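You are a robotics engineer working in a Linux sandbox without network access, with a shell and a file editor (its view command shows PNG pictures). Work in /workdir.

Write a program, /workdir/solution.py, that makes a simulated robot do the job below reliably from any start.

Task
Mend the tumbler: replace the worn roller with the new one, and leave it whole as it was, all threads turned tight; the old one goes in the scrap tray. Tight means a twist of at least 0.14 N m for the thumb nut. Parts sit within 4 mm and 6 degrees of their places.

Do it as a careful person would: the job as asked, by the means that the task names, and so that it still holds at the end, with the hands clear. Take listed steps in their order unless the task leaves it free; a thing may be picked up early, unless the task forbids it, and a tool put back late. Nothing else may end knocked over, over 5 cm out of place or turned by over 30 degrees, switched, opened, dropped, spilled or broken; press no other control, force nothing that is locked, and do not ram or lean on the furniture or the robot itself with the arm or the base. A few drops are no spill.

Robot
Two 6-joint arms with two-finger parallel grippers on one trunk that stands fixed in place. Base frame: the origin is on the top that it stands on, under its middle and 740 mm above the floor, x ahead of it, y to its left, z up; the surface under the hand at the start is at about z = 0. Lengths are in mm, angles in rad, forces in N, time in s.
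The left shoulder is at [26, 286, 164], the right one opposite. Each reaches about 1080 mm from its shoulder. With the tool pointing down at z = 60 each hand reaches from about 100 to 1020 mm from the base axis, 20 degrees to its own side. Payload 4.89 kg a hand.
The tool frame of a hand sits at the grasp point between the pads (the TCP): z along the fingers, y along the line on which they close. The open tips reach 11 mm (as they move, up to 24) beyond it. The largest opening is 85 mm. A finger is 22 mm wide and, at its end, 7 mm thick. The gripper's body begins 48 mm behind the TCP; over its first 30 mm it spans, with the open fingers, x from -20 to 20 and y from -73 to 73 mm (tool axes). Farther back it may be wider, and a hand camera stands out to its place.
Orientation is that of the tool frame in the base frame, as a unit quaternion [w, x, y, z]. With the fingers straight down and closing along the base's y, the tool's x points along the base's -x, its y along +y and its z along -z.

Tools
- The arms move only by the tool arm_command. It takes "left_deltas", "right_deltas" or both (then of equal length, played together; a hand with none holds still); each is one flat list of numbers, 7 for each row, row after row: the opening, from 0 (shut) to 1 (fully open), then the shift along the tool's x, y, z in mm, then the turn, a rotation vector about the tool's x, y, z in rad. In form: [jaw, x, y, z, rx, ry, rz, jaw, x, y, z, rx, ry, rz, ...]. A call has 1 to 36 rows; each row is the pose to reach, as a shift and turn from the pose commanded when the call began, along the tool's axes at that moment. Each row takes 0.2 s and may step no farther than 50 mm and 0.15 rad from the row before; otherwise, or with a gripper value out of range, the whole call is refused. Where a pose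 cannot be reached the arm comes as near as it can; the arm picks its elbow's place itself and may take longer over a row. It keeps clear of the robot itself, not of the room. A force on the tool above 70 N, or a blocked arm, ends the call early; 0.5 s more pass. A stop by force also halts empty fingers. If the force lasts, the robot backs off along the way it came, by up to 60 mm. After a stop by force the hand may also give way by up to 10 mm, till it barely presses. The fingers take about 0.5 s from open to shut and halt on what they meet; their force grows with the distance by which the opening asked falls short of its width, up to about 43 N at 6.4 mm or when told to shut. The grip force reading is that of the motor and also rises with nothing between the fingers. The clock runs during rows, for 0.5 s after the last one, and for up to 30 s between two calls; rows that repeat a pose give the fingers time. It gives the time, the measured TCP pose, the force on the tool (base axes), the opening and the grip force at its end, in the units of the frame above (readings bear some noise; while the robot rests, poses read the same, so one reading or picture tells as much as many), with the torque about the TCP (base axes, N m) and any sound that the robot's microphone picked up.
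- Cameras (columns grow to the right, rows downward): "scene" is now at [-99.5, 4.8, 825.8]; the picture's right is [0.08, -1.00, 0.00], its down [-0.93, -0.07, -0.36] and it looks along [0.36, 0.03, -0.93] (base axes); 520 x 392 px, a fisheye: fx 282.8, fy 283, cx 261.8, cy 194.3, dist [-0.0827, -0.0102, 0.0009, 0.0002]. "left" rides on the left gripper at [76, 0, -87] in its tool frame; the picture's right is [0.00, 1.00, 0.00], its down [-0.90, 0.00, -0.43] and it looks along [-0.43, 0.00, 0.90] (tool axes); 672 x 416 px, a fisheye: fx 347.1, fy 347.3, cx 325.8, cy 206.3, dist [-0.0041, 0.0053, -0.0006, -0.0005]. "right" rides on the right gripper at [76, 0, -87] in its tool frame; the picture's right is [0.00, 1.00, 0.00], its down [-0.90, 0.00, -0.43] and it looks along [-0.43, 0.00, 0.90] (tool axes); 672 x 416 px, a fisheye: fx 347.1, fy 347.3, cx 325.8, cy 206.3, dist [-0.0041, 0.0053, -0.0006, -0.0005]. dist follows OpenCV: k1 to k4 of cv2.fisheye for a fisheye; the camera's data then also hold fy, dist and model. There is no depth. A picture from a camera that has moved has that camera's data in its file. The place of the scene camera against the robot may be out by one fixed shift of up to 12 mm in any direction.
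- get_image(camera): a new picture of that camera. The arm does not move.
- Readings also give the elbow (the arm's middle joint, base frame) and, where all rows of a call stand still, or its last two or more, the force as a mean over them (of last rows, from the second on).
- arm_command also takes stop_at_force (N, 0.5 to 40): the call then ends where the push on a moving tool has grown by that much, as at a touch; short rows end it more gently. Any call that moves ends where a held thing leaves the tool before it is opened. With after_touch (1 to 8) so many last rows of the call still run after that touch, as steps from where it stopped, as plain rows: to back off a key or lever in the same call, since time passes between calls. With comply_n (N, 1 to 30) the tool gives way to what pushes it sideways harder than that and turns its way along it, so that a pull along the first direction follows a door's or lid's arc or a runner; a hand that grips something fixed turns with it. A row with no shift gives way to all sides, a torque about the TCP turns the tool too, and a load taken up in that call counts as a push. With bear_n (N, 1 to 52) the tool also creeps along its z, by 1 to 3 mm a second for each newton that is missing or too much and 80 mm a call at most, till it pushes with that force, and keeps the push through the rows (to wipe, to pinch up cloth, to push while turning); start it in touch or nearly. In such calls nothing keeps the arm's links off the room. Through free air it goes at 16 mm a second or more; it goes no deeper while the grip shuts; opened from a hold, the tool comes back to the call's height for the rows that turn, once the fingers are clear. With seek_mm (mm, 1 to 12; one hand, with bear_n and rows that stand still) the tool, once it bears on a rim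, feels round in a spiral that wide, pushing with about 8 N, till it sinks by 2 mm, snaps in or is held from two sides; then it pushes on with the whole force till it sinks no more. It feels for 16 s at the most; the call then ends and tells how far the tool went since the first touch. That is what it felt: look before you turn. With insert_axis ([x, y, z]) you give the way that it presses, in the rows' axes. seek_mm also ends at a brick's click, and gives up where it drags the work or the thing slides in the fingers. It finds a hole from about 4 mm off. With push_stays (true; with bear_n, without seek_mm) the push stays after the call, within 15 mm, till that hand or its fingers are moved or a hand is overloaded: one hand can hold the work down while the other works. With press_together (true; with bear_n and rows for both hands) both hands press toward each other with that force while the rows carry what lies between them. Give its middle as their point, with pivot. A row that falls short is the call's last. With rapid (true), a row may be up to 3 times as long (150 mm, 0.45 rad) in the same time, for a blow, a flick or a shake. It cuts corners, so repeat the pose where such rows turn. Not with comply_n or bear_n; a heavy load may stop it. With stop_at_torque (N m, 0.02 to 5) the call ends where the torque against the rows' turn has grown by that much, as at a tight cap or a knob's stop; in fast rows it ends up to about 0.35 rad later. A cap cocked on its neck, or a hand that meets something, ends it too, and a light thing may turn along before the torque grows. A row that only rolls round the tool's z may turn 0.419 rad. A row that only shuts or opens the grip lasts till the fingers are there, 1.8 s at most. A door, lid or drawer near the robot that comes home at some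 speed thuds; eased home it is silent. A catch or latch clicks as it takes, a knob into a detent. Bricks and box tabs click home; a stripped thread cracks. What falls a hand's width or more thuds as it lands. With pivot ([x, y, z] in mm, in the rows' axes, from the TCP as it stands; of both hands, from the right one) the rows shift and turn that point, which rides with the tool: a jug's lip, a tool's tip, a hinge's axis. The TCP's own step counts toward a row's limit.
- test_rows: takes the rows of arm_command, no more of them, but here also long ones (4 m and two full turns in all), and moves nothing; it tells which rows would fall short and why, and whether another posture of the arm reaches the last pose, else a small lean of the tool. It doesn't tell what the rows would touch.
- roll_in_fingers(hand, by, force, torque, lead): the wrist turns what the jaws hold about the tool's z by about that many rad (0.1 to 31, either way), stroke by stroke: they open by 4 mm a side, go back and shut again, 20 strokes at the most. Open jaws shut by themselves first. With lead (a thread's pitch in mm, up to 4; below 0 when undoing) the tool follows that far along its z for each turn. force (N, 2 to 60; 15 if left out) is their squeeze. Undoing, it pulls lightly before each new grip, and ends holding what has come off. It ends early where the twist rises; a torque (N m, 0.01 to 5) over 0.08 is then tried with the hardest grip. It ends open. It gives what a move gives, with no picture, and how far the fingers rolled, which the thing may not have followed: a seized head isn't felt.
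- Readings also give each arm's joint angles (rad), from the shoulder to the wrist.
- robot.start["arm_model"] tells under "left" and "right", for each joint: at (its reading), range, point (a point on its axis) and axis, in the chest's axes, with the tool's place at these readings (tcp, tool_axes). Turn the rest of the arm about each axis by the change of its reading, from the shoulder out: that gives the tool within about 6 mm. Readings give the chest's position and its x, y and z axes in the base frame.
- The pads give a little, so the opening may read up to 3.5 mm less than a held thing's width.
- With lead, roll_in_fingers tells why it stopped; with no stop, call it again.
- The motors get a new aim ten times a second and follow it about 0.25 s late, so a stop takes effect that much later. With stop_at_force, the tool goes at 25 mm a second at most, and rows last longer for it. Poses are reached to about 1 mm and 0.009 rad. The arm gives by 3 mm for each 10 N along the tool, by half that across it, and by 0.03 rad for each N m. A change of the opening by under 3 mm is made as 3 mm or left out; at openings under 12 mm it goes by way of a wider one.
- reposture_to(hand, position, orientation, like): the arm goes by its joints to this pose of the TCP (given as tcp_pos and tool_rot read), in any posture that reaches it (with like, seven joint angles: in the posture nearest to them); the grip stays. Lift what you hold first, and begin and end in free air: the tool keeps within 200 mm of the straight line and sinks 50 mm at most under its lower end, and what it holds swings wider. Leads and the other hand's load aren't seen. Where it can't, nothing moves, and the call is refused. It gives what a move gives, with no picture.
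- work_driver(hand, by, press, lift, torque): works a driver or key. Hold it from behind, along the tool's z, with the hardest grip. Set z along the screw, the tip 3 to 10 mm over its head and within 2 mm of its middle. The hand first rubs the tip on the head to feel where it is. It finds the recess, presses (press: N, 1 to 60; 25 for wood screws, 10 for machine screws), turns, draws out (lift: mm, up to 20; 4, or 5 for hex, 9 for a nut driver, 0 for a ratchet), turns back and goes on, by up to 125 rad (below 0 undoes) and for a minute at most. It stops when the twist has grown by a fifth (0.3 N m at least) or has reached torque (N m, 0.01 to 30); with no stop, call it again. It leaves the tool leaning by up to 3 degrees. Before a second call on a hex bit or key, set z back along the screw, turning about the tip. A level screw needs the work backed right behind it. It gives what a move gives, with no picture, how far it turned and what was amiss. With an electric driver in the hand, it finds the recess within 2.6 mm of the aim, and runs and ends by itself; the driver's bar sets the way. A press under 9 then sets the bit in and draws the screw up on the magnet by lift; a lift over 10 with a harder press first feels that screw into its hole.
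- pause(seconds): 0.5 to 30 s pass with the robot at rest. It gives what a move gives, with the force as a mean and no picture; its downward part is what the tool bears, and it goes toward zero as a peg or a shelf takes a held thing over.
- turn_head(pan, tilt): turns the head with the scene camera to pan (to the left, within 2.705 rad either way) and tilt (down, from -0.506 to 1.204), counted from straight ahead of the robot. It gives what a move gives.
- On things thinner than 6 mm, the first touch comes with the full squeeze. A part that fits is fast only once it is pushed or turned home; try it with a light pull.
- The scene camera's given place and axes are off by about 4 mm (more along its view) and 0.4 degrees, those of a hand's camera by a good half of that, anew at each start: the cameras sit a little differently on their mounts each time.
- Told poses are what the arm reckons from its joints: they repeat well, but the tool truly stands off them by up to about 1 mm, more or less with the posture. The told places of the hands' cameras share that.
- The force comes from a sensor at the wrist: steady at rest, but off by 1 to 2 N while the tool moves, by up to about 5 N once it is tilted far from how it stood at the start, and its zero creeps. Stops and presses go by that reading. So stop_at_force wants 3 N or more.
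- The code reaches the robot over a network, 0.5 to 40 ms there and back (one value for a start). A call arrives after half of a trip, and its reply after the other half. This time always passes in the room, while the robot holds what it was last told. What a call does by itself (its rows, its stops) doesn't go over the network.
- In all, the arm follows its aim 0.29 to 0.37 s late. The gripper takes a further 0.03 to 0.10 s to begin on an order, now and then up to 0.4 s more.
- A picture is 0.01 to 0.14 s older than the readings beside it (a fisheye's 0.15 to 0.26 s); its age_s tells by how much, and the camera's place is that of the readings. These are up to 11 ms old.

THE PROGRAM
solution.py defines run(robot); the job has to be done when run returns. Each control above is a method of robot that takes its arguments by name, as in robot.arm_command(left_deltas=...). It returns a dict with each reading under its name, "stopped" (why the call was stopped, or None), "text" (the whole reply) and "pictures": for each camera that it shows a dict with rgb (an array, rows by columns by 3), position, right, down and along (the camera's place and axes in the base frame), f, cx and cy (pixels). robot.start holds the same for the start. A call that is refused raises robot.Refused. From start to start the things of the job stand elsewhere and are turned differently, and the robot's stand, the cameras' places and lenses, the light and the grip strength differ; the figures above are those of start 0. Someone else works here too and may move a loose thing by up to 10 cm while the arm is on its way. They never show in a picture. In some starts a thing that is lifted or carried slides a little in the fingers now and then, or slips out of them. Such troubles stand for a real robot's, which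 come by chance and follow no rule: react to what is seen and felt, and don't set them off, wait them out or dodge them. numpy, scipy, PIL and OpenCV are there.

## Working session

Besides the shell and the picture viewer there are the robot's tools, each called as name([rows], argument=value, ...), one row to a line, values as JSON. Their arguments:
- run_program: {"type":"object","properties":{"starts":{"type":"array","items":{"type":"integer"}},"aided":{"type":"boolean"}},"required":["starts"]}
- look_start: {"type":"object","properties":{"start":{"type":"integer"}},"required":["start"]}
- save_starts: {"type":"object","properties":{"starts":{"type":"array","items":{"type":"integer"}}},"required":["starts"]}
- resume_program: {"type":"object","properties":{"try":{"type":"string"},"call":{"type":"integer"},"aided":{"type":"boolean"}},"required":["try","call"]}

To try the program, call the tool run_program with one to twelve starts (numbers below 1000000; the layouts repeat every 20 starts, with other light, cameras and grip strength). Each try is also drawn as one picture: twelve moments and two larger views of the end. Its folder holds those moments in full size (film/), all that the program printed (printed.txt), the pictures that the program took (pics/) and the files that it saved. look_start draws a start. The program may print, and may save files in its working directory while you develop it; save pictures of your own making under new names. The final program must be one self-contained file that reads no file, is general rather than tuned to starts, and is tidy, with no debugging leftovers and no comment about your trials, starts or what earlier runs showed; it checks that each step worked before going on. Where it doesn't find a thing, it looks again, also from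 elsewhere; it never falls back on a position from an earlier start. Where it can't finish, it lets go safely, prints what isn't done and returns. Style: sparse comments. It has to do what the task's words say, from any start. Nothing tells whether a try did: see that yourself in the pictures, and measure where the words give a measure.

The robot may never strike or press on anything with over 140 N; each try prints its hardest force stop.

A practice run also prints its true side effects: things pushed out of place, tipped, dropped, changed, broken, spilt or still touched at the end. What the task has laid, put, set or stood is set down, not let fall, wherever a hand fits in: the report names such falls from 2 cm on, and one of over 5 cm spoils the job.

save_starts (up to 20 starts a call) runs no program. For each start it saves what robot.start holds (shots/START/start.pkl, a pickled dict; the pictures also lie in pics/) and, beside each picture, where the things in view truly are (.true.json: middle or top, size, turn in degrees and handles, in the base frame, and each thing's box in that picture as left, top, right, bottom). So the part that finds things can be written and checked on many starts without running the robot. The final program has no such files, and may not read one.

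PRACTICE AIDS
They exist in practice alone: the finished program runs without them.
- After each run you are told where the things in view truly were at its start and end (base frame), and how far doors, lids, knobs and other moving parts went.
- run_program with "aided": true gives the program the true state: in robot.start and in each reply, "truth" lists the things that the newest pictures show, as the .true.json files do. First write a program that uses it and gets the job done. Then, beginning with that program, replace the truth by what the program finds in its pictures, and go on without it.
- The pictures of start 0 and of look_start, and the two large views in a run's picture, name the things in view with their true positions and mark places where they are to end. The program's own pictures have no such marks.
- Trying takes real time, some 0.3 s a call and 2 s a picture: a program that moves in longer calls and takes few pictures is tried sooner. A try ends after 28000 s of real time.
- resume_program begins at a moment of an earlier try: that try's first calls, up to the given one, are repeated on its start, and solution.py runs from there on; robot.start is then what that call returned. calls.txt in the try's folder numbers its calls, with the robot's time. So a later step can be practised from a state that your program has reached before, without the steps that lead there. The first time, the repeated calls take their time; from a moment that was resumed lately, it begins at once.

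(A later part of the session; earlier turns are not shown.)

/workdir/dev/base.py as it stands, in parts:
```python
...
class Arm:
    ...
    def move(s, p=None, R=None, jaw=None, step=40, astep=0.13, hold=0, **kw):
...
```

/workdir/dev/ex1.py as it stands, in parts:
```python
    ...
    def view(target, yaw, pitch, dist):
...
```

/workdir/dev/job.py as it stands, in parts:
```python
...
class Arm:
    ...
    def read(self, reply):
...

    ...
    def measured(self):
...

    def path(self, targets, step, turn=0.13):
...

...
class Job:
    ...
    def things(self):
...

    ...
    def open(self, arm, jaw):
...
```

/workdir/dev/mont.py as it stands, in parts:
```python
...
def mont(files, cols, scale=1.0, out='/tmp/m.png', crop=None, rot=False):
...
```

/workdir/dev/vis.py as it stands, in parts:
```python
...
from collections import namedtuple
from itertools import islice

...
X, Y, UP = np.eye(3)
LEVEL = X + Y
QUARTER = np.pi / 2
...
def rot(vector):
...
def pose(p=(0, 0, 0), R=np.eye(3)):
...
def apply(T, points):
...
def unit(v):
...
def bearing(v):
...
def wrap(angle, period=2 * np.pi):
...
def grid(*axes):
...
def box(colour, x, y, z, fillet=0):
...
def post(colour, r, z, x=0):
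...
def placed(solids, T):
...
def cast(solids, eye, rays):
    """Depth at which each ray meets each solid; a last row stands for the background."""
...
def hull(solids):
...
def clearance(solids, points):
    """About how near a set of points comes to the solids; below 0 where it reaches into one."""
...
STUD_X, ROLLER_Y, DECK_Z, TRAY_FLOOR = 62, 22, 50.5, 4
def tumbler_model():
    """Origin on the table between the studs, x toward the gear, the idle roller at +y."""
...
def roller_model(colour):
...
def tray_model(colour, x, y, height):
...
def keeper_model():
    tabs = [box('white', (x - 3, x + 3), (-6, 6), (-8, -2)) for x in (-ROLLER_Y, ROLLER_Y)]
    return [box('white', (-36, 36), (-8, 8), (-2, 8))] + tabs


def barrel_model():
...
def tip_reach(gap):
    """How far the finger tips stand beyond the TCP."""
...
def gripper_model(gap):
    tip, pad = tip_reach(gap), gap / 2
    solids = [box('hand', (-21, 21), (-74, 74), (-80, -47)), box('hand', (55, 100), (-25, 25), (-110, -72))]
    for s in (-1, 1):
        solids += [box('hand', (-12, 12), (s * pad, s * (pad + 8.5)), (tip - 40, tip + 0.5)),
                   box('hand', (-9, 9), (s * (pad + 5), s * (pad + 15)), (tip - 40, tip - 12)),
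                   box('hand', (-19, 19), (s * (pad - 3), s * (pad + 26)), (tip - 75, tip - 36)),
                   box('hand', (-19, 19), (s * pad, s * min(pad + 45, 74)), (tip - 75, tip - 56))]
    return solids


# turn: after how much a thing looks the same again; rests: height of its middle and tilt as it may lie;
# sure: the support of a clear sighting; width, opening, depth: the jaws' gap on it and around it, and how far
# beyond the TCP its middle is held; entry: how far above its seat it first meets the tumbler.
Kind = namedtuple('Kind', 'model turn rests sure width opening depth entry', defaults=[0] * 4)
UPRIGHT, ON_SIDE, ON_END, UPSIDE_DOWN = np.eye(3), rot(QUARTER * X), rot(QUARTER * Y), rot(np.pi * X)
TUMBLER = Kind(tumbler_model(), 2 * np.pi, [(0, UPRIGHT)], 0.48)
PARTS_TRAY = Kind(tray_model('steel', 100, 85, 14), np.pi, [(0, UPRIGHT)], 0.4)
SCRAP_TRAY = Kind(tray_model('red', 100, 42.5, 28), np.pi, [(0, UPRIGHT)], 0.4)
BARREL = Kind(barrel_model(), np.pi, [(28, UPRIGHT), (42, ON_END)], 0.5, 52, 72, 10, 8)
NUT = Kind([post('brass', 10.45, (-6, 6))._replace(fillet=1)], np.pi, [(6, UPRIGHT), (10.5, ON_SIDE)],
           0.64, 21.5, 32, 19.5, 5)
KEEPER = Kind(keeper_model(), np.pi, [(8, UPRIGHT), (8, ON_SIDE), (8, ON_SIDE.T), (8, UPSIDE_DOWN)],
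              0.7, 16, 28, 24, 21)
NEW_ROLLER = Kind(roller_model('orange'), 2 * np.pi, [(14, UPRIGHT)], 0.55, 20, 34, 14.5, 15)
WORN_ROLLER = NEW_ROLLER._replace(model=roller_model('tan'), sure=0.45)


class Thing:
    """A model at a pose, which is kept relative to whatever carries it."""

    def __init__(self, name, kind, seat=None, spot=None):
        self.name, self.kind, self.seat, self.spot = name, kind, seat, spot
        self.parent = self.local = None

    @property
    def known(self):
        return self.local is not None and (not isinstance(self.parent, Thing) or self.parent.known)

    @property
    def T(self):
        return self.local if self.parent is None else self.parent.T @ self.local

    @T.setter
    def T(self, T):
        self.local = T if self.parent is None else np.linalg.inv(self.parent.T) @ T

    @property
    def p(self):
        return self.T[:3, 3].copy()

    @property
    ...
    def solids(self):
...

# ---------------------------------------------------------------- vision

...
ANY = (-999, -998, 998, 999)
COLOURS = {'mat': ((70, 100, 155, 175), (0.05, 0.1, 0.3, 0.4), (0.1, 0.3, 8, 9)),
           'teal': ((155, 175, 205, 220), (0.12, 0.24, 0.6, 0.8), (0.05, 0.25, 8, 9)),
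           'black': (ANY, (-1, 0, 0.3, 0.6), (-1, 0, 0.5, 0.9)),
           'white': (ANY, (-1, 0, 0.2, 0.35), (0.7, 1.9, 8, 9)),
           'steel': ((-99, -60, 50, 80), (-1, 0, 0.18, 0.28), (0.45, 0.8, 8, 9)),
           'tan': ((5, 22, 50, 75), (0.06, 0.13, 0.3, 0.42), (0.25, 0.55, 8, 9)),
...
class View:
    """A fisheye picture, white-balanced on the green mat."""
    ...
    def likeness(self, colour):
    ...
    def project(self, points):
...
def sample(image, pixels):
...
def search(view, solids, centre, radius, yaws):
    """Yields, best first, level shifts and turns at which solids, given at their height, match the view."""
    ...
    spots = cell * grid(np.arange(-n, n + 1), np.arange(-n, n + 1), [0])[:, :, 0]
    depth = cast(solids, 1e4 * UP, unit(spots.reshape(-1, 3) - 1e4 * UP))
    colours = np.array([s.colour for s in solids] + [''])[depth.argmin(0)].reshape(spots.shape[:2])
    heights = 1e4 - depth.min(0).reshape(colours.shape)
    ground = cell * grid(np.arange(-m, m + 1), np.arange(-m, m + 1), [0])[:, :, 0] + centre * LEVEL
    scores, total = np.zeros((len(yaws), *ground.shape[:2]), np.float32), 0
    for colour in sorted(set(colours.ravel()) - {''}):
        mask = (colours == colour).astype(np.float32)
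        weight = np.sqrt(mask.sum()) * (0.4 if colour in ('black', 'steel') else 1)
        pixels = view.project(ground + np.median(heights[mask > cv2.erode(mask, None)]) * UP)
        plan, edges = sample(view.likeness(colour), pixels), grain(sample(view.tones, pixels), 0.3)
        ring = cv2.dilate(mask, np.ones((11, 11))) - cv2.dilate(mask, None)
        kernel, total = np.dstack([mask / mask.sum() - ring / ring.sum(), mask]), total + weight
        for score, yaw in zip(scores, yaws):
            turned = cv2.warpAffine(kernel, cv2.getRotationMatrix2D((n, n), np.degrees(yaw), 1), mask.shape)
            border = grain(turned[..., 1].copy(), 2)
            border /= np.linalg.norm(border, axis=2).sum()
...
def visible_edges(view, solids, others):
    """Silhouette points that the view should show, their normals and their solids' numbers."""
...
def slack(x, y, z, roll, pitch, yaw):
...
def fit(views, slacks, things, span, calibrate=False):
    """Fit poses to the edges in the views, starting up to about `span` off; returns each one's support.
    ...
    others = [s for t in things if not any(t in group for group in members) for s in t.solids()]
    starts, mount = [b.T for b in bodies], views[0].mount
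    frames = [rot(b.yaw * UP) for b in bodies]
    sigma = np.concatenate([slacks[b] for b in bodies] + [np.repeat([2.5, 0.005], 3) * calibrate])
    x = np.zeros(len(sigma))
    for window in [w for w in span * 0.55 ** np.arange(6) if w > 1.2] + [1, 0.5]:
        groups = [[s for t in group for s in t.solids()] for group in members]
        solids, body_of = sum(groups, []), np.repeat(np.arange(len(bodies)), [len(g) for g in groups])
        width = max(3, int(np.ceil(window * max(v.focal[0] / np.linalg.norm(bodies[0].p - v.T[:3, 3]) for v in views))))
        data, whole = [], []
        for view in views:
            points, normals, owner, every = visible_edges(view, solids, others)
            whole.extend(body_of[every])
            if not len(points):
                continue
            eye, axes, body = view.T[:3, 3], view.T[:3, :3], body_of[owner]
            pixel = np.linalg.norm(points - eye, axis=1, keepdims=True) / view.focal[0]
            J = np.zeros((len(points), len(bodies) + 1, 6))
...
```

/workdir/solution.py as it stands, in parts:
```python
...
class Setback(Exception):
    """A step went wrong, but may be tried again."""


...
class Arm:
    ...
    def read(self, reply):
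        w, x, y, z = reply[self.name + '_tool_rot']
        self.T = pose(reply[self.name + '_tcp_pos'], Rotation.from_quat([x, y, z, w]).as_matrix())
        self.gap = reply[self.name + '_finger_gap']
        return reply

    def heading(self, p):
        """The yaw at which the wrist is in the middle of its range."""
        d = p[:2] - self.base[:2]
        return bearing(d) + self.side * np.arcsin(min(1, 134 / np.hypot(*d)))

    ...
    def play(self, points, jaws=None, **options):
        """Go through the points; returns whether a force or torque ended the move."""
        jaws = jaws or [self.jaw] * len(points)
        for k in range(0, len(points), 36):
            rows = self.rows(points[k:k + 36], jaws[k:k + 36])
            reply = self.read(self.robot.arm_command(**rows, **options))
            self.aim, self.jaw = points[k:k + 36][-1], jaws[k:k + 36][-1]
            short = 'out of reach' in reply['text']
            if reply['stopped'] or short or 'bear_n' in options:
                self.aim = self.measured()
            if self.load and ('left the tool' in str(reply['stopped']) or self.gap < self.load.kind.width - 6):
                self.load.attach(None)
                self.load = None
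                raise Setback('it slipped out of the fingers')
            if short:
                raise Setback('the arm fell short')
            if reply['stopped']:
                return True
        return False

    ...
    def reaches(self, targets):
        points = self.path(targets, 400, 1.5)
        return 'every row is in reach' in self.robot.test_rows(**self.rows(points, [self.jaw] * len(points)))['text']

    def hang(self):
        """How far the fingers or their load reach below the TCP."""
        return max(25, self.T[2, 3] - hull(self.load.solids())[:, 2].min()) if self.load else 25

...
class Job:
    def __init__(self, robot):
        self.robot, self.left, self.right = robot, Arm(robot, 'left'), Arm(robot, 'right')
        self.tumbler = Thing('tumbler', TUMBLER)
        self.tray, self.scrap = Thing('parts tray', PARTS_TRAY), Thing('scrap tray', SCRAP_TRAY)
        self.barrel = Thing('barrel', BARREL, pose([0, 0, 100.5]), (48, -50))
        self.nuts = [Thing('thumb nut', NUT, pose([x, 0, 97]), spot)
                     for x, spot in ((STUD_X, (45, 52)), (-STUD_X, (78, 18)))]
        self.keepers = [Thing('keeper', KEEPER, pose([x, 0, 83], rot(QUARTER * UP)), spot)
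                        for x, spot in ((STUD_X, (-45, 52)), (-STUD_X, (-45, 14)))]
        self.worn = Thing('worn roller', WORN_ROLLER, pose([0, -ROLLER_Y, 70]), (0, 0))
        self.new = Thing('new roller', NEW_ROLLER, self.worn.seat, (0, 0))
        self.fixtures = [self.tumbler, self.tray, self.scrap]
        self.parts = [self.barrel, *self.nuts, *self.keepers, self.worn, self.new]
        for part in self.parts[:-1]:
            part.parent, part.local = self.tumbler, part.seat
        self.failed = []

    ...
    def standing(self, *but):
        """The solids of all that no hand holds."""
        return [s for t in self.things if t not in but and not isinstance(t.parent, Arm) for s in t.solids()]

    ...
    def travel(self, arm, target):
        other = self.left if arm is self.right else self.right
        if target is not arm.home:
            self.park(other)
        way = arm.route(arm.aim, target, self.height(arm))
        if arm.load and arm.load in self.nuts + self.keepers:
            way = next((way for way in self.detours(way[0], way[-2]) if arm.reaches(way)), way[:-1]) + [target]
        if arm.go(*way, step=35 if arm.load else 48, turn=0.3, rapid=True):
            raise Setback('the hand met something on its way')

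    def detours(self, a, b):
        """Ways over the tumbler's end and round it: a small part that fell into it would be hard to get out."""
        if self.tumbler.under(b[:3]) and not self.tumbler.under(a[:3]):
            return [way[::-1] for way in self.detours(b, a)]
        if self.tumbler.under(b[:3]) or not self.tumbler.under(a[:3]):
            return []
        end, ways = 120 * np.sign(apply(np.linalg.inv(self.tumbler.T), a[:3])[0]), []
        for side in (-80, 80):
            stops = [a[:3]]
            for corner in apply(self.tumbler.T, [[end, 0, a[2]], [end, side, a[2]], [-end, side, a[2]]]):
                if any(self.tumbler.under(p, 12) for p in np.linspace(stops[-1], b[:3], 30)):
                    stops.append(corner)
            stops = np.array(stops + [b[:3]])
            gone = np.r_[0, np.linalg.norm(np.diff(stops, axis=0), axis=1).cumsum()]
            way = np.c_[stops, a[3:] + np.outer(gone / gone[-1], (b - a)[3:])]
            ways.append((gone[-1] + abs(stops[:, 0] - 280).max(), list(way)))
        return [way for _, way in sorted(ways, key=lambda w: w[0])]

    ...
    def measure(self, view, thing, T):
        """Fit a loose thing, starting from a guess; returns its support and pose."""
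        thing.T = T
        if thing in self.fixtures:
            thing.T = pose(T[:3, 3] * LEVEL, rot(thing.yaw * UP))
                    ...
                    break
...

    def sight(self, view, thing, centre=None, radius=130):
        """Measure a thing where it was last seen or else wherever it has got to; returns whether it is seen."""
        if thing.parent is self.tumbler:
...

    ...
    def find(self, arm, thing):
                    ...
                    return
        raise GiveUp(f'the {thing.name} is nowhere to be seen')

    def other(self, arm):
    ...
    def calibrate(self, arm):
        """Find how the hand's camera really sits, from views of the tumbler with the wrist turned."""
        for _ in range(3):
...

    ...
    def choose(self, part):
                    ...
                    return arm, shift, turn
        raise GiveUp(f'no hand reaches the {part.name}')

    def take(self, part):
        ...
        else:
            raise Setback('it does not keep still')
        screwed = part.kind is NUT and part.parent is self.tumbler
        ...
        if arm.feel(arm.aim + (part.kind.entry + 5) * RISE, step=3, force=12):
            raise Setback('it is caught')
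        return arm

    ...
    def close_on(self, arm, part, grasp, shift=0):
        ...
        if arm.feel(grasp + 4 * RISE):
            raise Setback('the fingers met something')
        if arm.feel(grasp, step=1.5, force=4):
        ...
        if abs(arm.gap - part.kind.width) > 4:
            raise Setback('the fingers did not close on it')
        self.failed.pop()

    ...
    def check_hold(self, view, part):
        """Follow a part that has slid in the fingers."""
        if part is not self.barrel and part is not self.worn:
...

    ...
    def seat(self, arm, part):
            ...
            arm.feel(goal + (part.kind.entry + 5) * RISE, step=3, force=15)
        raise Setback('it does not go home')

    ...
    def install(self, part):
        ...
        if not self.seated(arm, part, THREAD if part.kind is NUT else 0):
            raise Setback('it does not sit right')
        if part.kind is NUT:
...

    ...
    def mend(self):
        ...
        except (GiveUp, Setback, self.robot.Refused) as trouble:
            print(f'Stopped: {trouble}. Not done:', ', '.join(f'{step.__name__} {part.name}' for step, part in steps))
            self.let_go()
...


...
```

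```bash
cd /workdir/dev; python - <<'E'
import pickle
from mont import mont
A=pickle.load(open('../runs/012_start7/log.pkl','rb'));B=pickle.load(open('../runs/012_start0/log.pkl','rb'));C=pickle.load(open('../runs/012_start1/log.pkl','rb'))
mont([A[26]['rgb'],C[26]['rgb'],B[31]['rgb'],B[32]['rgb']],2,1,'/tmp/m.png')
print([t for t in A[26]['truth'] if 'cradle' in t['name']])
E
awk '/== install thumb/{f=1} f' ../runs/012_start1/out.txt | cut -c1-170 | head -70
```

```text
[{'name': 'roller cradle', 'centre': [309.0, 197.0, 13.0], 'size': [100.0, 44.0, 25.0], 'yaw': -88.0, 'tilt': 0, 'foot_top_z': [0.0, 25.0]}]
1044 == install thumb nut
  1048 #73 sight thumb nut True q [0.73, 0.71] [ 397.4 -245.5   10. ] err [ 0.4 -0.5 -0. ] 0 tilt 0
  1054 #74 sight thumb nut True q [0.67, 0.67] [ 397.5 -245.4   10. ] err [ 0.5 -0.4  0. ] 0 tilt 0
  took thumb nut right yaw 0.00 [ 0.4  0.  19.9] gap 21.4
  1061 #75 sight tumbler True q [0.56] [333.8 -61.7  -0.2] err [-0.2 -0.8 -0.2] 0 tilt 0
  hold thumb nut [0.76] [ 0.6  0.1 19.7] pitch -1.1 err [-0.3 -0.1 -0.3] 0 tilt 0
   1066 r [ 334.9 -123.1  126.6] f [-0.6  1.3  0.4] gap 21.1 | row 8 (right hand): F by as much as  
  touch  [0.3 0.5 3.2 0.  0.1]
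   1071 r [ 334.5 -122.8  122.9] f [-0.4 -0.3  1. ] gap 21.1 | row 3 (right hand): it sank and bears again, or is held from two ['the right tool went since the first touc
  touch seek [-0.1  0.8 -0.5  0.   0.3]
  release thumb nut at [ 61.3  -0.2 103.4]
  1074 #76 sight tumbler True q [0.57] [333.6 -61.8   0.1] err [-0.3 -0.8  0.1] 0 tilt 0
  1074 #76 sight thumb nut True q [0.76] [ 61.5  -0.2 104.1] err [-0.4 -0.3  1.2] 0 tilt 0
  1075 #77 sight tumbler True q [0.58] [333.9 -61.7   0. ] err [-0.1 -0.7  0. ] 0 tilt 0
   1087 r [ 334.  -123.2  124.1] f [-0.5  0.6  0.1] gap 21.8 | row 5 (right hand): the torque grew by the amount asked; the com 
   1155 r [ 333.9 -123.2  120.4] f [-0.9  0.7  0.6] gap 32.8 |  ['fingers rolled: 18.326', 'strokes: 7']
   1217 r [ 332.8 -124.   117.6] f [-0.5  0.4 -0.6] gap 32.8 |  ['fingers rolled: 15.708', 'strokes: 6']
  1219 #78 sight tumbler True q [0.52] [333.6 -61.7   0. ] err [ 0.6 -0.7  0. ] -0 tilt 0
  1219 #78 sight thumb nut True q [0.67] [61.8 -0.2 97.8] err [ 0.3 -0.6  0.8] 0 tilt 0
thumb nut: it is not down and tight; trying again
  1222 #79 sight tumbler True q [0.54] [333.3 -61.9  -0.2] err [ 0.3 -0.9 -0.2] -0 tilt 0
  1222 #79 sight thumb nut True q [0.69] [61.6 -0.2 98.3] err [-0.1 -0.5  1. ] 0 tilt 0
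   1275 r [ 332.5 -123.8  122.5] f [-1.4 -0.1  0.2] gap 21.1 | row 4 (right hand): F by as much as  
  took thumb nut right yaw 2.69 [ 0.   0.  19.5] gap 21.8
  1292 #80 sight tumbler True q [0.56] [332.8 -62.9  -0.2] err [-0.2 -0.9 -0.2] 1 tilt 0
  hold thumb nut [0.75] [-0.4  0.  19.2] pitch -0.5 err [ 0.2 -0.7  0.3] 0 tilt 0
   1298 r [ 331.4 -124.3  123. ] f [-0.5 -0.3  0.8] gap 21.8 | row 9 (right hand): F by as much as  
  touch  [-0.5  0.8  0.2  0.1 -0.2]
  release thumb nut at [ 61.2  -0.5 104.1]
  1301 #81 sight tumbler True q [0.57] [332.5 -62.8  -0.2] err [ 0.5 -0.8 -0.2] 0 tilt 0
  1301 #81 sight thumb nut True q [0.8] [ 61.7  -0.2 104.1] err [-0.3 -0.5  0.9] 0 tilt 0
  1302 #82 sight tumbler True q [0.59] [332.7 -63.   -0.1] err [ 0.6 -1.  -0.1] 0 tilt 0
   1355 r [ 332.  -124.8  118.7] f [-0.3  0.4  0.8] gap 21.4 | row 2 (right hand): the torque grew by the amount asked; the com 
   1407 r [ 331.2 -124.9  116.3] f [-0.3 -0.6  0.1] gap 33.1 | the twist at the wrist rose to the torque asked for ['fingers rolled: 9.268', 'strokes: 6']
  1409 #83 sight tumbler True q [0.55] [332.1 -63.3  -0.2] err [ 0.  -0.3 -0.2] 0 tilt 0
  1409 #83 sight thumb nut True q [0.72] [61.6 -0.2 97.9] err [0.  0.1 0.7] 0 tilt 0
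1409 == install thumb nut
  1412 #84 sight thumb nut True q [0.74, 0.74] [ 430.8 -273.4   10. ] err [ 0.8 -0.4 -0. ] 0 tilt 0
  1419 #85 sight thumb nut True q [0.67, 0.63, 0.67, 0.63, '..', 9, 0.67] [ 430.7 -273.4   10. ] err [ 0.7 -0.4  0. ] 0 tilt 0
  took thumb nut right yaw 0.00 [-0.2 -0.  19.7] gap 21.8
  1428 #86 sight tumbler True q [0.56] [332.3 -62.5  -0. ] err [ 0.3  0.5 -0. ] 0 tilt 0
  hold thumb nut [0.66] [-0.2  0.4 19.1] pitch -1.8 err [0.1 0.1 0.4] 0 tilt 0
   1434 r [333.   -0.7 122.3] f [-0.3  0.6  0.7] gap 21.8 | row 10 (right hand): F by as much as 
  touch  [-0.4  0.2 -0.7 -0.2 -0. ]
  release thumb nut at [-62.3  -0.4 103.2]
  1437 #87 sight tumbler True q [0.6] [332.3 -63.2   0.2] err [ 0.3 -0.2  0.2] 0 tilt 0
  1437 #87 sight thumb nut True q [0.71] [-62.1  -0.  103.3] err [ 0.1 -0.1  0.5] 0 tilt 0
  1439 #88 sight tumbler True q [0.6] [332.4 -62.8   0. ] err [0.4 0.2 0. ] 0 tilt 0
   1540 r [332.6  -1.  116.8] f [-0.7 -0.1  0.5] gap 32.4 | the twist at the wrist rose to the torque asked for ['fingers rolled: 8.919', 'strokes: 6']
  1542 #89 sight tumbler True q [0.6] [332.2 -63.1   0. ] err [ 0.1 -0.1  0. ] 0 tilt 0
  1542 #89 sight thumb nut True q [0.64] [-62.2  -0.1  97.2] err [-0.2  0.1  0.2] 0 tilt 0
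1542 == install barrel
  1547 #90 sight barrel True q [0.58, 0.56] [ 398.2 -345.5   32. ] err [ 0.2 -0.5  0. ] 0 tilt 0
  1553 #91 sight barrel True q [0.55, 0.49, 0.54, 0.5, 0.04, 0.03, 0.1, 0.08] [ 398.8 -345.2   32.1] err [ 0.8 -0.2  0.1] 0 tilt 0
  took barrel right yaw 0.01 [ 0.6  0.  10.5] gap 49.9
  1563 #92 sight tumbler True q [0.41, 0.41, 0.34] [332.5 -63.   -0.2] err [ 0.5 -0.  -0.2] 0 tilt 0
  hold barrel [] [ 0.6  0.  10.5] pitch -0.2 err [-0.   0.5  0.7] 0 tilt 0
   1572 r [332.  -62.  110.2] f [-0.9  0.  -2.3] gap 49.9 | row 14 (right hand): F by as much as 
  touch  [-0.5  0.4 -0.6 -0.   0.2]
  release barrel at [-0.4 -0.6 99.9]
  1574 #93 sight tumbler True q [0.56] [332.1 -63.4  -0. ] err [ 0.  -0.4 -0. ] 0 tilt 0
  1574 #93 sight barrel True q [0.65] [  0.6  -0.1 101.4] err [-0.   0.   1.3] 0 tilt 1
The tumbler is mended.
```

View /tmp/m.png

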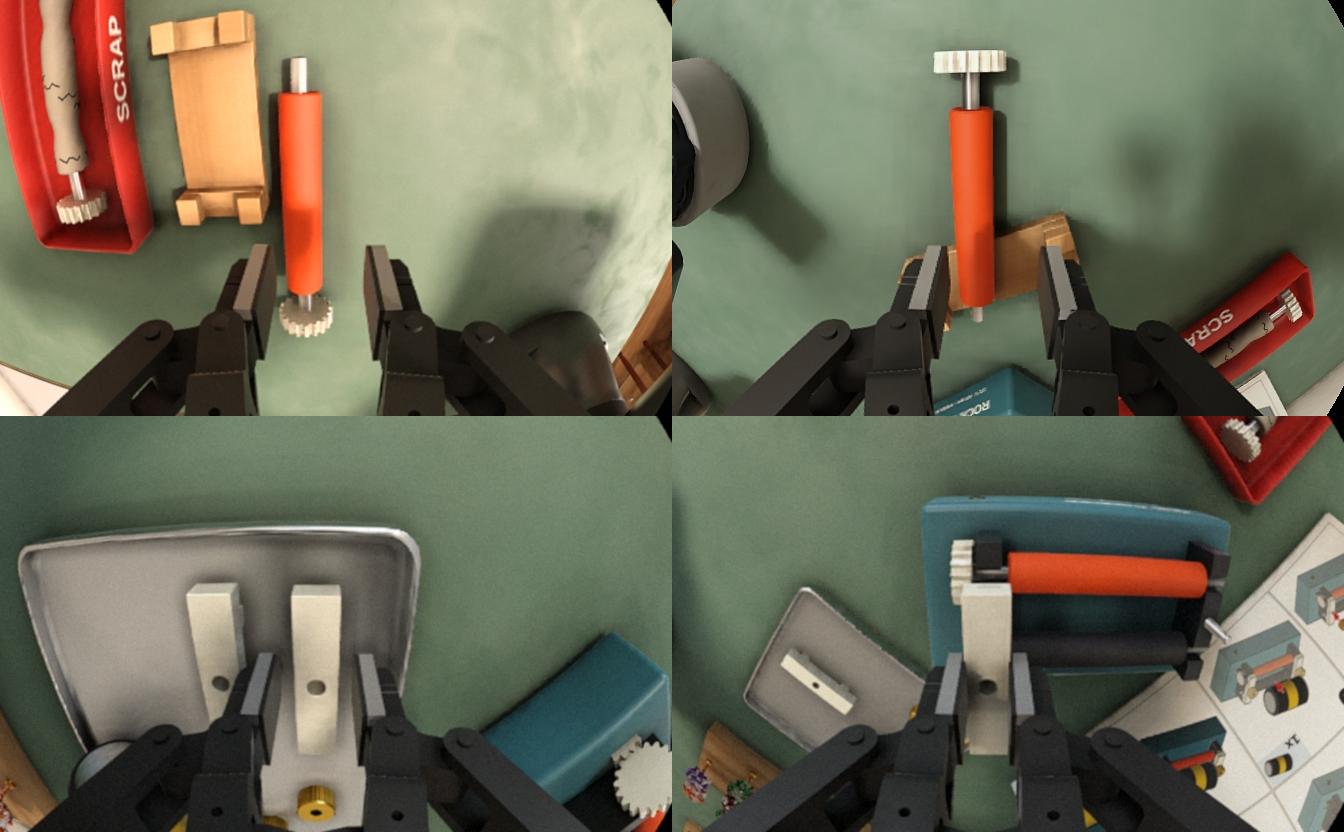

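```bash
cd /workdir; ls runs | tr '\n' ' '; grep -l roll_in runs/00[1-4]*/calls.txt; grep -h -i -B1 -A1 "rolled" runs/00[1-4]*/printed.txt | cut -c1-260 | head -30
```

```text
002_start11 003_start1 004_start1 004_start2 004_start3 005_start0 005_start1 005_start12 005_start17 005_start3 005_start6 006_start13 006_start14 006_start15 006_start2 006_start4 006_start5 006_start8 006_start9 007_start5 008_start22 008_start23 008_start27 008_start29 008_start31 009_start0 009_start1 010_start0 010_start1 010_start7 011_start1 012_start0 012_start1 012_start7 runs/003_start1/calls.txt
at nut t 36.2 p [ 340.1 -116.8  116.7] f [-0.4 -0.2 -0.4] tq [ 0.03 -0.07 -0.01] gap 37.8 0.0 q7 2.032 stop None []
roll t 91.0 p [ 338.7 -117.   118.8] f [-0.1  0.4  0.1] tq [-0.05 -0.01 -0.02] gap 32.4 0.1 q7 -0.541 stop None ['fingers rolled: -12.008', 'strokes: 5']
[{'name': 'thumb nut', 'centre': [336.0, 7.0, 97.0], 'size': [21.0, 21.0, 12.0], 'yaw': -89.0, 'tilt': 0, 'foot_top_z': [91.0, 103.0]}, {'name': 'thumb nut', 'centre': [339.0, -117.0, 99.0], 'size': [21.0, 21.0, 12.0], 'yaw': -121.0, 'tilt': 0, 'foot_top_z': [
roll t 158.0 p [ 338.7 -116.6  120.6] f [-0.2  0.2  0.4] tq [-0.03 -0.04  0.  ] gap 32.4 0.0 q7 0.028 stop None ['fingers rolled: -12.008', 'strokes: 6']
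[{'name': 'thumb nut', 'centre': [336.0, 7.0, 97.0], 'size': [21.0, 21.0, 12.0], 'yaw': -89.0, 'tilt': 0, 'foot_top_z': [91.0, 103.0]}, {'name': 'thumb nut', 'centre': [339.0, -117.0, 101.0], 'size': [21.0, 21.0, 12.0], 'yaw': -153.0, 'tilt': 0, 'foot_top_z': 
roll t 210.8 p [ 338.4 -117.   122.1] f [ 0.   0.8 -0.5] tq [-0.13 -0.02 -0.01] gap 32.4 0.2 q7 -2.543 stop None ['fingers rolled: -12.008', 'strokes: 5']
[{'name': 'thumb nut', 'centre': [336.0, 7.0, 97.0], 'size': [21.0, 21.0, 12.0], 'yaw': -89.0, 'tilt': 0, 'foot_top_z': [91.0, 103.0]}, {'name': 'thumb nut', 'centre': [338.0, -117.0, 103.0], 'size': [21.0, 21.0, 12.0], 'yaw': 174.0, 'tilt': 0, 'foot_top_z': [
roll t 228.5 p [ 338.  -117.   126.8] f [-0.3  0.  -0.6] tq [-0.01 -0.06 -0.02] gap 21.1 39.9 q7 -2.716 stop it has come off its thread and is still held ['fingers rolled: -3.316', 'strokes: 2', 'stopped: it has come off its thread and is still held']
[{'name': 'thumb nut', 'centre': [336.0, 7.0, 97.0], 'size': [21.0, 21.0, 12.0], 'yaw': -89.0, 'tilt': 0, 'foot_top_z': [91.0, 103.0]}, {'name': 'thumb nut', 'centre': [338.0, -117.0, 108.0], 'size': [21.0, 21.0, 12.0], 'yaw': 3.0, 'tilt': 0, 'foot_top_z': [10
```

```bash
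cd /workdir/dev; cat > tl.py <<'E'
import sys,pickle,numpy as np,cv2
sys.path.insert(0,'/workdir')
import importlib.util,types
S=types.ModuleType('S'); exec(open('/workdir/dev/vis.py').read()+open('/workdir/dev/job.py').read(),S.__dict__)
globals().update({k:v for k,v in S.__dict__.items() if not k.startswith('__')})
from mont import mont
np.set_printoptions(suppress=True,linewidth=200,precision=2)
START=pickle.load(open('/workdir/shots/0/start.pkl','rb'))
class Rob: start=START
def load(run): return pickle.load(open(f'/workdir/runs/{run}/log.pkl','rb'))
def state(l):
    job=Job(Rob()); arm=getattr(job,l['hand']); arm.T=pose(l['p'],l['R']); arm.gap=l['gap']; arm.mount=l['mount']; arm.aim=arm.measured()
    for t,(local,parent) in zip(job.fixtures+job.parts,l['world']):
        t.local=local; t.parent={None:None,'tumbler':job.tumbler,'left':job.left,'right':job.right}[parent]
        if parent in('left','right'): t.parent.load=t
    return job,arm,View(l,l['mount'],placed(gripper_model(l['gap']),arm.T))
TN={'tumbler':'rock tumbler base','barrel':'tumbler barrel','keeper':'bearing keeper','parts tray':'steel parts tray'}
def truth(l,t):
    c=[x for x in l['truth'] or [] if x['name']==TN.get(t.name,t.name) and 'centre' in x]
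    return min(c,key=lambda x:np.linalg.norm(x['centre']-t.p)) if c else None
def draw(l,view,job,things,k=2,crop=None):
    im=cv2.resize(l['rgb'],None,fx=k,fy=k,interpolation=cv2.INTER_CUBIC)
    for t in things:
        p=visible_edges(view,t.solids(),[s for o in job.things if o is not t for s in o.solids()])[0]
        for q in view.project(p): cv2.circle(im,tuple(int(round(v)) for v in (q+.5)*k-.5),1,(255,0,255),-1)
    if crop is not None:
        c=(view.project(things[0].p)*k).astype(int); c=np.clip(c,crop,np.array(im.shape[1::-1])-crop)
        im=im[c[1]-crop:c[1]+crop,c[0]-crop:c[0]+crop]
    return im
E
python - <<'E'
from tl import *
L=load('012_start0')
ims=[]
for i in (31,32):
    job,arm,v=state(L[i]); k=job.keepers[0]
    ims.append(draw(L[i],v,job,[k],3,360))
print(truth(L[31],k))
mont(ims,2,1)
E
```

```text
{'name': 'bearing keeper', 'centre': [309.0, -245.0, 12.0], 'size': [16.0, 72.0, 16.0], 'yaw': -90.0, 'tilt': 0, 'foot_top_z': [4.0, 20.0]}
```

View /tmp/m.png

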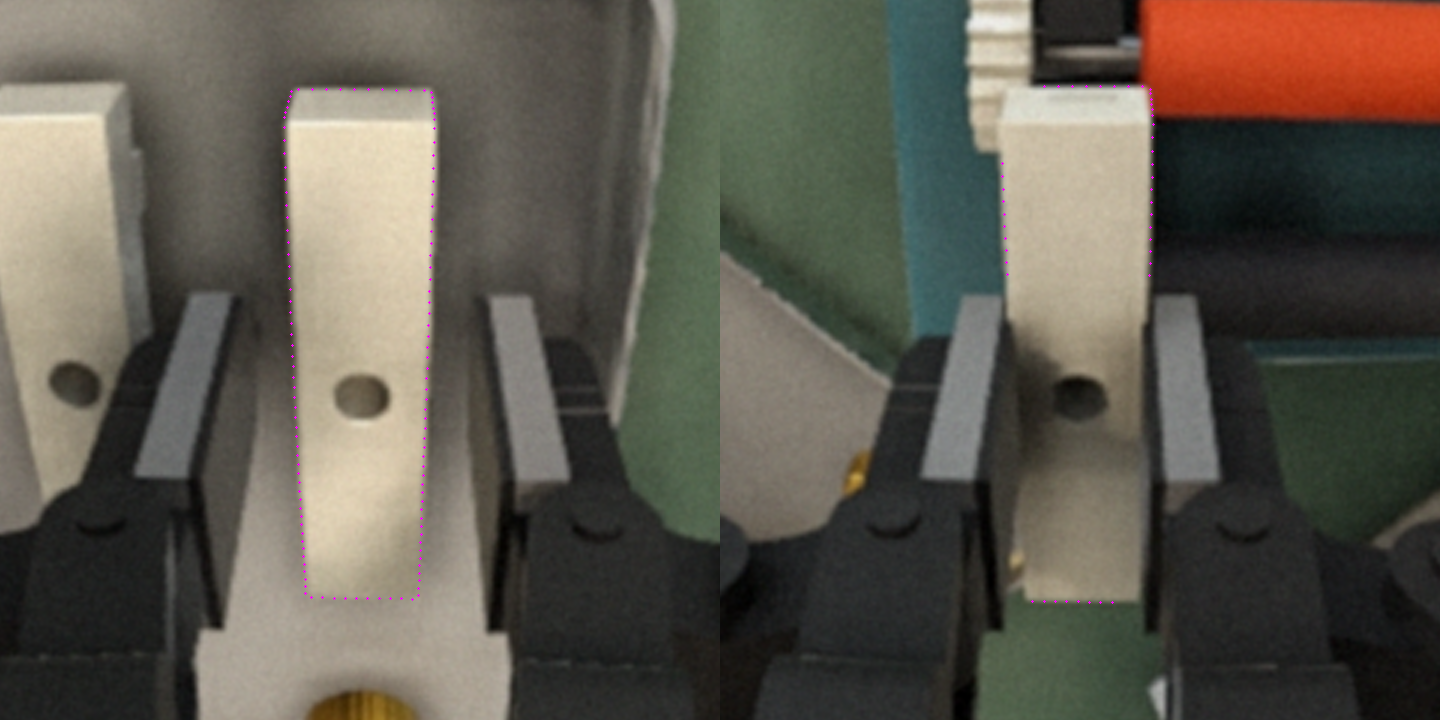

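```bash
cd /workdir/dev; cat > t9.py <<'E'
from tl import *
S.COLOURS['shade']=(ANY,(-1,0,0.5,0.8),(-1,0,0.9,1.6))
def km(hole,d=0.0,r=3.5):
    tabs=[box('white',(x-3,x+3),(-6,6),(-8,-2)) for x in (-22,22)]
    m=[box('white',(-36-d,36+d),(-8-d,8+d),(-2-d,8+d))]+tabs
    if hole: m+=[post('shade',r,(8+d-.01,8+d+.05))]
    return m
cases=[]
for run in ('012_start0','012_start1'):
    L=load(run); prev=False
    for i,l in enumerate(L):
        held=[k for k,(T,p) in enumerate(l['world']) if p in('left','right') and k in (6,7)]
        first=held and not prev; prev=bool(held)
        if first and l['tag'].startswith('install'): cases.append((l,held[0]))
print(len(cases))
for hole,d,r in ((0,0,0),(1,0,3.5),(1,.15,3.3),(1,.3,3.2)):
    out=[]
    for l,k in cases:
        job,arm,v=state(l); t=(job.fixtures+job.parts)[k]; t.kind=t.kind._replace(model=km(hole,d,r)); b=t.local
        q=fit([v],{t:slack(2,0.2,3,0.3,4,0.4)},job.things,6)[0]
        out.append([q,*(t.local-b)[:3,3],np.degrees(t.local[2,0]),*b[:3,3]])
    out=np.array(out); print(hole,d,r,out.mean(0),out.std(0))
E
python t9.py
```

```text
15
0 0 0 [ 0.8   0.84  0.06 -1.11  0.9  -0.05  0.   24.  ] [0.05 0.39 0.07 0.15 0.26 0.39 0.   0.38]
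1 0 3.5 [ 0.83  0.76  0.04 -0.93  0.74 -0.05  0.   24.  ] [0.06 0.41 0.08 0.16 0.22 0.39 0.   0.38]
1 0.15 3.3 [ 0.86  0.03  0.04  0.26  0.21 -0.05  0.   24.  ] [0.01 0.38 0.08 0.18 0.19 0.39 0.   0.38]
1 0.3 3.2 [ 0.84 -0.67  0.03  1.38 -0.24 -0.05  0.   24.  ] [0.02 0.39 0.08 0.19 0.19 0.39 0.   0.38]
```

```bash
cd /workdir; ls runs/003_start1; grep -n "roll_in" runs/003_start1/calls.txt | head -3; grep -rn "roll_in_fingers" dev/*.py runs/003_start1/*.py 2>/dev/null | grep -v "^dev/job" | cut -c1-220
```

```text
calls.txt
film
film.png
pics
printed.txt
solution.py
29:29 91.0 s roll_in_fingers
31:31 158.0 s roll_in_fingers
33:33 210.8 s roll_in_fingers
dev/ex2.py:51:        r = A.take(robot.roll_in_fingers(hand='right', by=-12, force=40, lead=-1.0)); brief(A, r, 'roll')
dev/ex4.py:120:        A.read(robot.roll_in_fingers(hand='right', by=2, force=40, torque=0.2, lead=1.0)); A.say('tight')
runs/003_start1/solution.py:98:        r = A.take(robot.roll_in_fingers(hand='right', by=-12, force=40, lead=-1.0)); brief(A, r, 'roll')
```

```bash
cd /workdir/dev; cp job.py job_v1.py; cp vis.py vis_v1.py; python - <<'E'
s=open('vis.py').read()
s=s.replace("""    return [box('white', (-36, 36), (-8, 8), (-2, 8))] + tabs
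""","""    return [box('white', (-36.13, 36.13), (-8.13, 8.13), (-2.13, 8.13)), post('shade', 3.3, (-2.2, 8.2))] + tabs
""")
s=s.replace("""    solids = [box('hand', (-21, 21), (-74, 74), (-80, -47)), box('hand', (55, 100), (-25, 25), (-110, -72))]
""","""    solids = [box('hand', (-21, 21), (-74, 74), (-80, -47)), post('hand', 42, (-180, -80)),
              box('hand', (55, 100), (-25, 25), (-110, -72))]
""")
a=s.index("# turn: after how much"); b=s.index("# ---------------------------------------------------------------- vision")
s=s[:a]+'''# turn: after how much a thing looks the same again; rests: height of its middle and tilt as it may lie;
# sure: the support of a clear sighting; bite: how far the finger tips reach past its middle; entry: how far
# above its seat it first meets the tumbler; ways, shifts: from how many sides and where it can be gripped.
Kind = namedtuple('Kind', 'model turn rests sure bite entry ways shifts', defaults=[0, 0, 2, [0]])
UPRIGHT, ON_SIDE, UPSIDE_DOWN = np.eye(3), rot(QUARTER * X), rot(np.pi * X)
TUMBLER = Kind(tumbler_model(), 2 * np.pi, [(0, UPRIGHT)], 0.48)
PARTS_TRAY = Kind(tray_model('steel', 100, 85, 14), np.pi, [(0, UPRIGHT)], 0.4)
SCRAP_TRAY = Kind(tray_model('red', 100, 42.5, 28), np.pi, [(0, UPRIGHT)], 0.4)
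BARREL = Kind(barrel_model(), np.pi, [(28, UPRIGHT)], 0.5, 10, 8)
NUT = Kind([post('brass', 10.45, (-6, 6))._replace(fillet=1)], np.pi, [(6, UPRIGHT), (10.5, ON_SIDE)],
           0.64, 4.8, 5, 12, [0, 4, -4])
KEEPER = Kind(keeper_model(), np.pi, [(8, tilt) for tilt in (UPRIGHT, ON_SIDE, ON_SIDE.T, UPSIDE_DOWN)],
              0.72, 0.4, 21, 2, [0, 16, -16])
NEW_ROLLER = Kind(roller_model('orange'), 2 * np.pi, [(14, UPRIGHT)], 0.55, 9.5, 15, 2, [0, 28, -28, 40, -40])
WORN_ROLLER = NEW_ROLLER._replace(model=roller_model('tan'), sure=0.45)


class Thing:
    """A model at a pose, which is kept relative to whatever carries it."""

    def __init__(self, name, kind, seat=None, spot=(0, 0)):
        self.name, self.kind, self.seat, self.spot = name, kind, seat, spot
        self.parent, self.local, self.lost = None, pose(260 * X), True

    @property
    def T(self):
        return self.local if self.parent is None else self.parent.T @ self.local

    @T.setter
    def T(self, T):
        self.local = T if self.parent is None else np.linalg.inv(self.parent.T) @ T

    @property
    def p(self):
        return self.T[:3, 3].copy()

    @property
    def yaw(self):
        return bearing(self.T[:3, 0])

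    @property
    def upright(self):
        return (abs(self.T[2, 2]) if self.kind is NUT else self.T[2, 2]) > 0.7

    def attach(self, parent, lost=False):
        T = self.T
        self.parent, self.lost = parent, lost
        self.T = T

    def solids(self):
        return placed(self.kind.model, self.T)

    def under(self, p, margin=0):
        foot = self.solids()[0]
        return not self.lost and (abs(apply(np.linalg.inv(foot.T), p)) < foot.half + margin)[:2].all()


'''+s[b:]
s=s.replace("""           'steel': (""","""           'shade': (ANY, (-1, 0, 0.5, 0.8), (-1, 0, 0.9, 1.6)),
           'steel': (""")
s=s.replace("if colour in ('black', 'steel')","if colour in ('black', 'shade', 'steel')")
s=s.replace("""        width = max(3, int(np.ceil(window * max(v.focal[0] / np.linalg.norm(bodies[0].p - v.T[:3, 3]) for v in views))))
""","""        scale = max(view.focal[0] / np.linalg.norm(bodies[0].p - view.T[:3, 3]) for view in views)
        width = max(3, int(np.ceil(window * scale)))
""")
s=s.replace("UPRIGHT, ON_SIDE, ON_END, UPSIDE_DOWN","UPRIGHT, ON_SIDE, UPSIDE_DOWN")
open('vis.py','w').write(s)
E
cat > job.py <<'E'


# ---------------------------------------------------------------- arms

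class Setback(Exception):
    """A step went wrong, but may be tried again."""


class GiveUp(Exception):
    pass


RISE = np.eye(5)[2]
GAPE = 11
TIP_FROM, TIP_TO = -0.5, 0.8
Grasp = namedtuple('Grasp', 'shift turn pitch width')


def stance(p, yaw, pitch=0.0):
    """A hand pose with the fingers down; at yaw 0 the camera is on the robot's side, and pitch lifts it."""
    return np.array([*p, yaw, pitch], float)


def tool_pose(hand):
    return pose(hand[:3], rot(hand[3] * UP) @ rot((np.pi + hand[4]) * Y))


def raised(hand, height):
    return hand + max(0, height - hand[2]) * RISE


class Arm:
    NEAREST = 252

    def __init__(self, robot, name):
        self.robot, self.name, self.side = robot, name, 1 if name == 'left' else -1
        self.base = np.array([60, 420 * self.side, 0])
        self.home = stance([420, 400 * self.side, 330], 0)
        self.mount = self.load = self.grasp = None
        self.read(robot.start)
        self.jaw, self.aim = min(self.gap, 85), self.measured()

    def read(self, reply):
        w, x, y, z = reply[self.name + '_tool_rot']
        self.T = pose(reply[self.name + '_tcp_pos'], Rotation.from_quat([x, y, z, w]).as_matrix())
        self.gap = reply[self.name + '_finger_gap']
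        return reply

    def heading(self, p):
        """The yaw at which the wrist is in the middle of its range."""
        d = p[:2] - self.base[:2]
        return bearing(d) + self.side * np.arcsin(min(1, 134 / np.hypot(*d)))

    def stance(self, p, yaw, pitch=0.0):
        middle = self.heading(p)
        return stance(p, middle + wrap(yaw - middle), pitch)

    def measured(self):
        return self.stance(self.T[:3, 3], bearing(self.T[:3, 1]) - QUARTER, np.arcsin(self.T[2, 0]))

    def path(self, targets, step, turn):
        points = [self.aim]
        for target in targets:
            way = target - points[-1]
            n = int(max(np.linalg.norm(way[:3]) / step, np.linalg.norm(way[3:]) / turn)) + 1
            points += list(points[-1] + np.outer(np.arange(1, n + 1) / n, way))
        return points[1:]

    def rows(self, points):
        numbers = []
        for point in points:
            step = np.linalg.inv(self.T) @ tool_pose(point)
            numbers += [self.jaw / 85, *step[:3, 3], *Rotation.from_matrix(step[:3, :3]).as_rotvec()]
        return {self.name + '_deltas': [float(v) for v in numbers]}

    def go(self, *targets, step=30, turn=0.12, **options):
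        """Pass through the targets and settle; returns whether a force ended the move."""
        points = self.path(targets, step, turn) + [targets[-1]] * 2
        for k in range(0, len(points), 36):
            reply = self.read(self.robot.arm_command(**self.rows(points[k:k + 36]), **options))
            short = 'out of reach' in reply['text']
            self.aim = self.measured() if reply['stopped'] or short or 'bear_n' in options else points[k:k + 36][-1]
            if self.load and ('left the tool' in str(reply['stopped']) or self.gap < 0.7 * self.grasp.width):
                self.load.attach(None, lost=True)
                self.load = None
                raise Setback('it slipped out of the fingers')
            if short:
                raise Setback('the arm fell short')
            if reply['stopped']:
                return True
        return False

    def feel(self, target, step=5, force=5):
        return self.go(target, step=step, stop_at_force=force)

    def grip(self, jaw):
        jaw = min(jaw, 85)
        if abs(jaw - self.jaw) > 1:
            self.read(self.robot.arm_command(**{self.name + '_deltas': [float(jaw) / 85] + [0.0] * 6}))
            self.jaw = jaw

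    def roll(self, way, **options):
        """Turn a nut along its 1 mm thread until it stops or comes off; returns which."""
        for _ in range(3):
            reply = self.read(self.robot.roll_in_fingers(hand=self.name, by=31 * way, force=40, lead=way, **options))
            self.aim, self.jaw = self.measured(), min(self.gap, 85)
            if reply['stopped']:
                break
        return reply['stopped'] or ''

    def route(self, start, target, height):
        """Up to a height and across, keeping off the shoulder."""
        a, b = raised(start, height), raised(target, height)
        way = (b - a)[:2]
        middle = a + (b - a) * np.clip((self.base[:2] - a[:2]) @ way / (way @ way + 1e-9), 0, 1)
        out = middle[:2] - self.base[:2]
        if np.linalg.norm(out) > self.NEAREST or min(np.linalg.norm(middle - a), np.linalg.norm(middle - b)) < 20:
            return [a, b]
        middle[:2] = self.base[:2] + unit(out) * (self.NEAREST + 10)
        return [a, middle, b]

    def reaches(self, targets):
        return 'every row is in reach' in self.robot.test_rows(**self.rows(self.path(targets, 400, 1.5)))['text']

    def hang(self):
        """How far the fingers or their load reach below the TCP."""
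        return max(25, self.T[2, 3] - hull(self.load.solids())[:, 2].min()) if self.load else 25

    def level(self):
        """The pitch at which the load is upright, where it is nearly so."""
        x, _, z = self.load.local[:3, 2] * -np.sign(self.load.local[2, 2])
        return np.arctan2(x, -z) if z < -0.9 else 0

    def carrying(self, p, yaw, pitch):
        """The hand pose that brings the load's middle to a point."""
        return self.stance(p - apply(tool_pose(stance(np.zeros(3), yaw, pitch)), self.load.local[:3, 3]), yaw, pitch)

    def look(self):
        picture = self.robot.get_image(camera=self.name)['pictures'][self.name]
        return View(picture, np.eye(4) if self.mount is None else self.mount, placed(gripper_model(self.gap), self.T))


# ---------------------------------------------------------------- the job

TWIST = 0.22
THREAD = 6.9


class Job:
    def __init__(self, robot):
        self.robot, self.left, self.right = robot, Arm(robot, 'left'), Arm(robot, 'right')
        self.arms = [self.right, self.left]
        self.tumbler = Thing('tumbler', TUMBLER)
        self.tray, self.scrap = Thing('parts tray', PARTS_TRAY), Thing('scrap tray', SCRAP_TRAY)
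        self.barrel = Thing('barrel', BARREL, pose([0, 0, 100.5]), (48, -52))
        self.nuts = [Thing('thumb nut', NUT, pose([x, 0, 97]), spot)
                     for x, spot in ((STUD_X, (35, 52)), (-STUD_X, (72, 28)))]
        self.keepers = [Thing('keeper', KEEPER, pose([x, 0, 83], rot(QUARTER * UP)), spot)
                        for x, spot in ((STUD_X, (-48, 54)), (-STUD_X, (-48, 16)))]
        self.worn = Thing('worn roller', WORN_ROLLER, pose([0, -ROLLER_Y, 70]))
        self.new = Thing('new roller', NEW_ROLLER, self.worn.seat, (0, -10))
        self.fixtures = [self.tumbler, self.tray, self.scrap]
        self.parts = [self.barrel, *self.nuts, *self.keepers, self.worn, self.new]
        for part in self.parts[:-1]:
            part.parent, part.local, part.lost = self.tumbler, part.seat, False
        self.failed, self.amiss, self.slack_nuts = [], set(), set()

    @property
    def things(self):
        return [t for t in self.fixtures + self.parts if not t.lost and not getattr(t.parent, 'lost', False)]

    def standing(self, *but):
        """The solids of all that no hand holds."""
        return [s for t in self.things if t not in but and t.parent not in self.arms for s in t.solids()]

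    # Moving about

    def height(self, arm):
        """The TCP's height at which fingers and load pass over everything."""
        return max([103] + [hull([s])[:, 2].max() for s in self.standing()]) + arm.hang() + 14

    def travel(self, arm, target):
        """Go to a pose, or as far over it as it takes to keep clear."""
        if target is not arm.home:
            self.make_room(arm)
        way = arm.route(arm.aim, target, self.height(arm))
        if arm.load in self.nuts + self.keepers:
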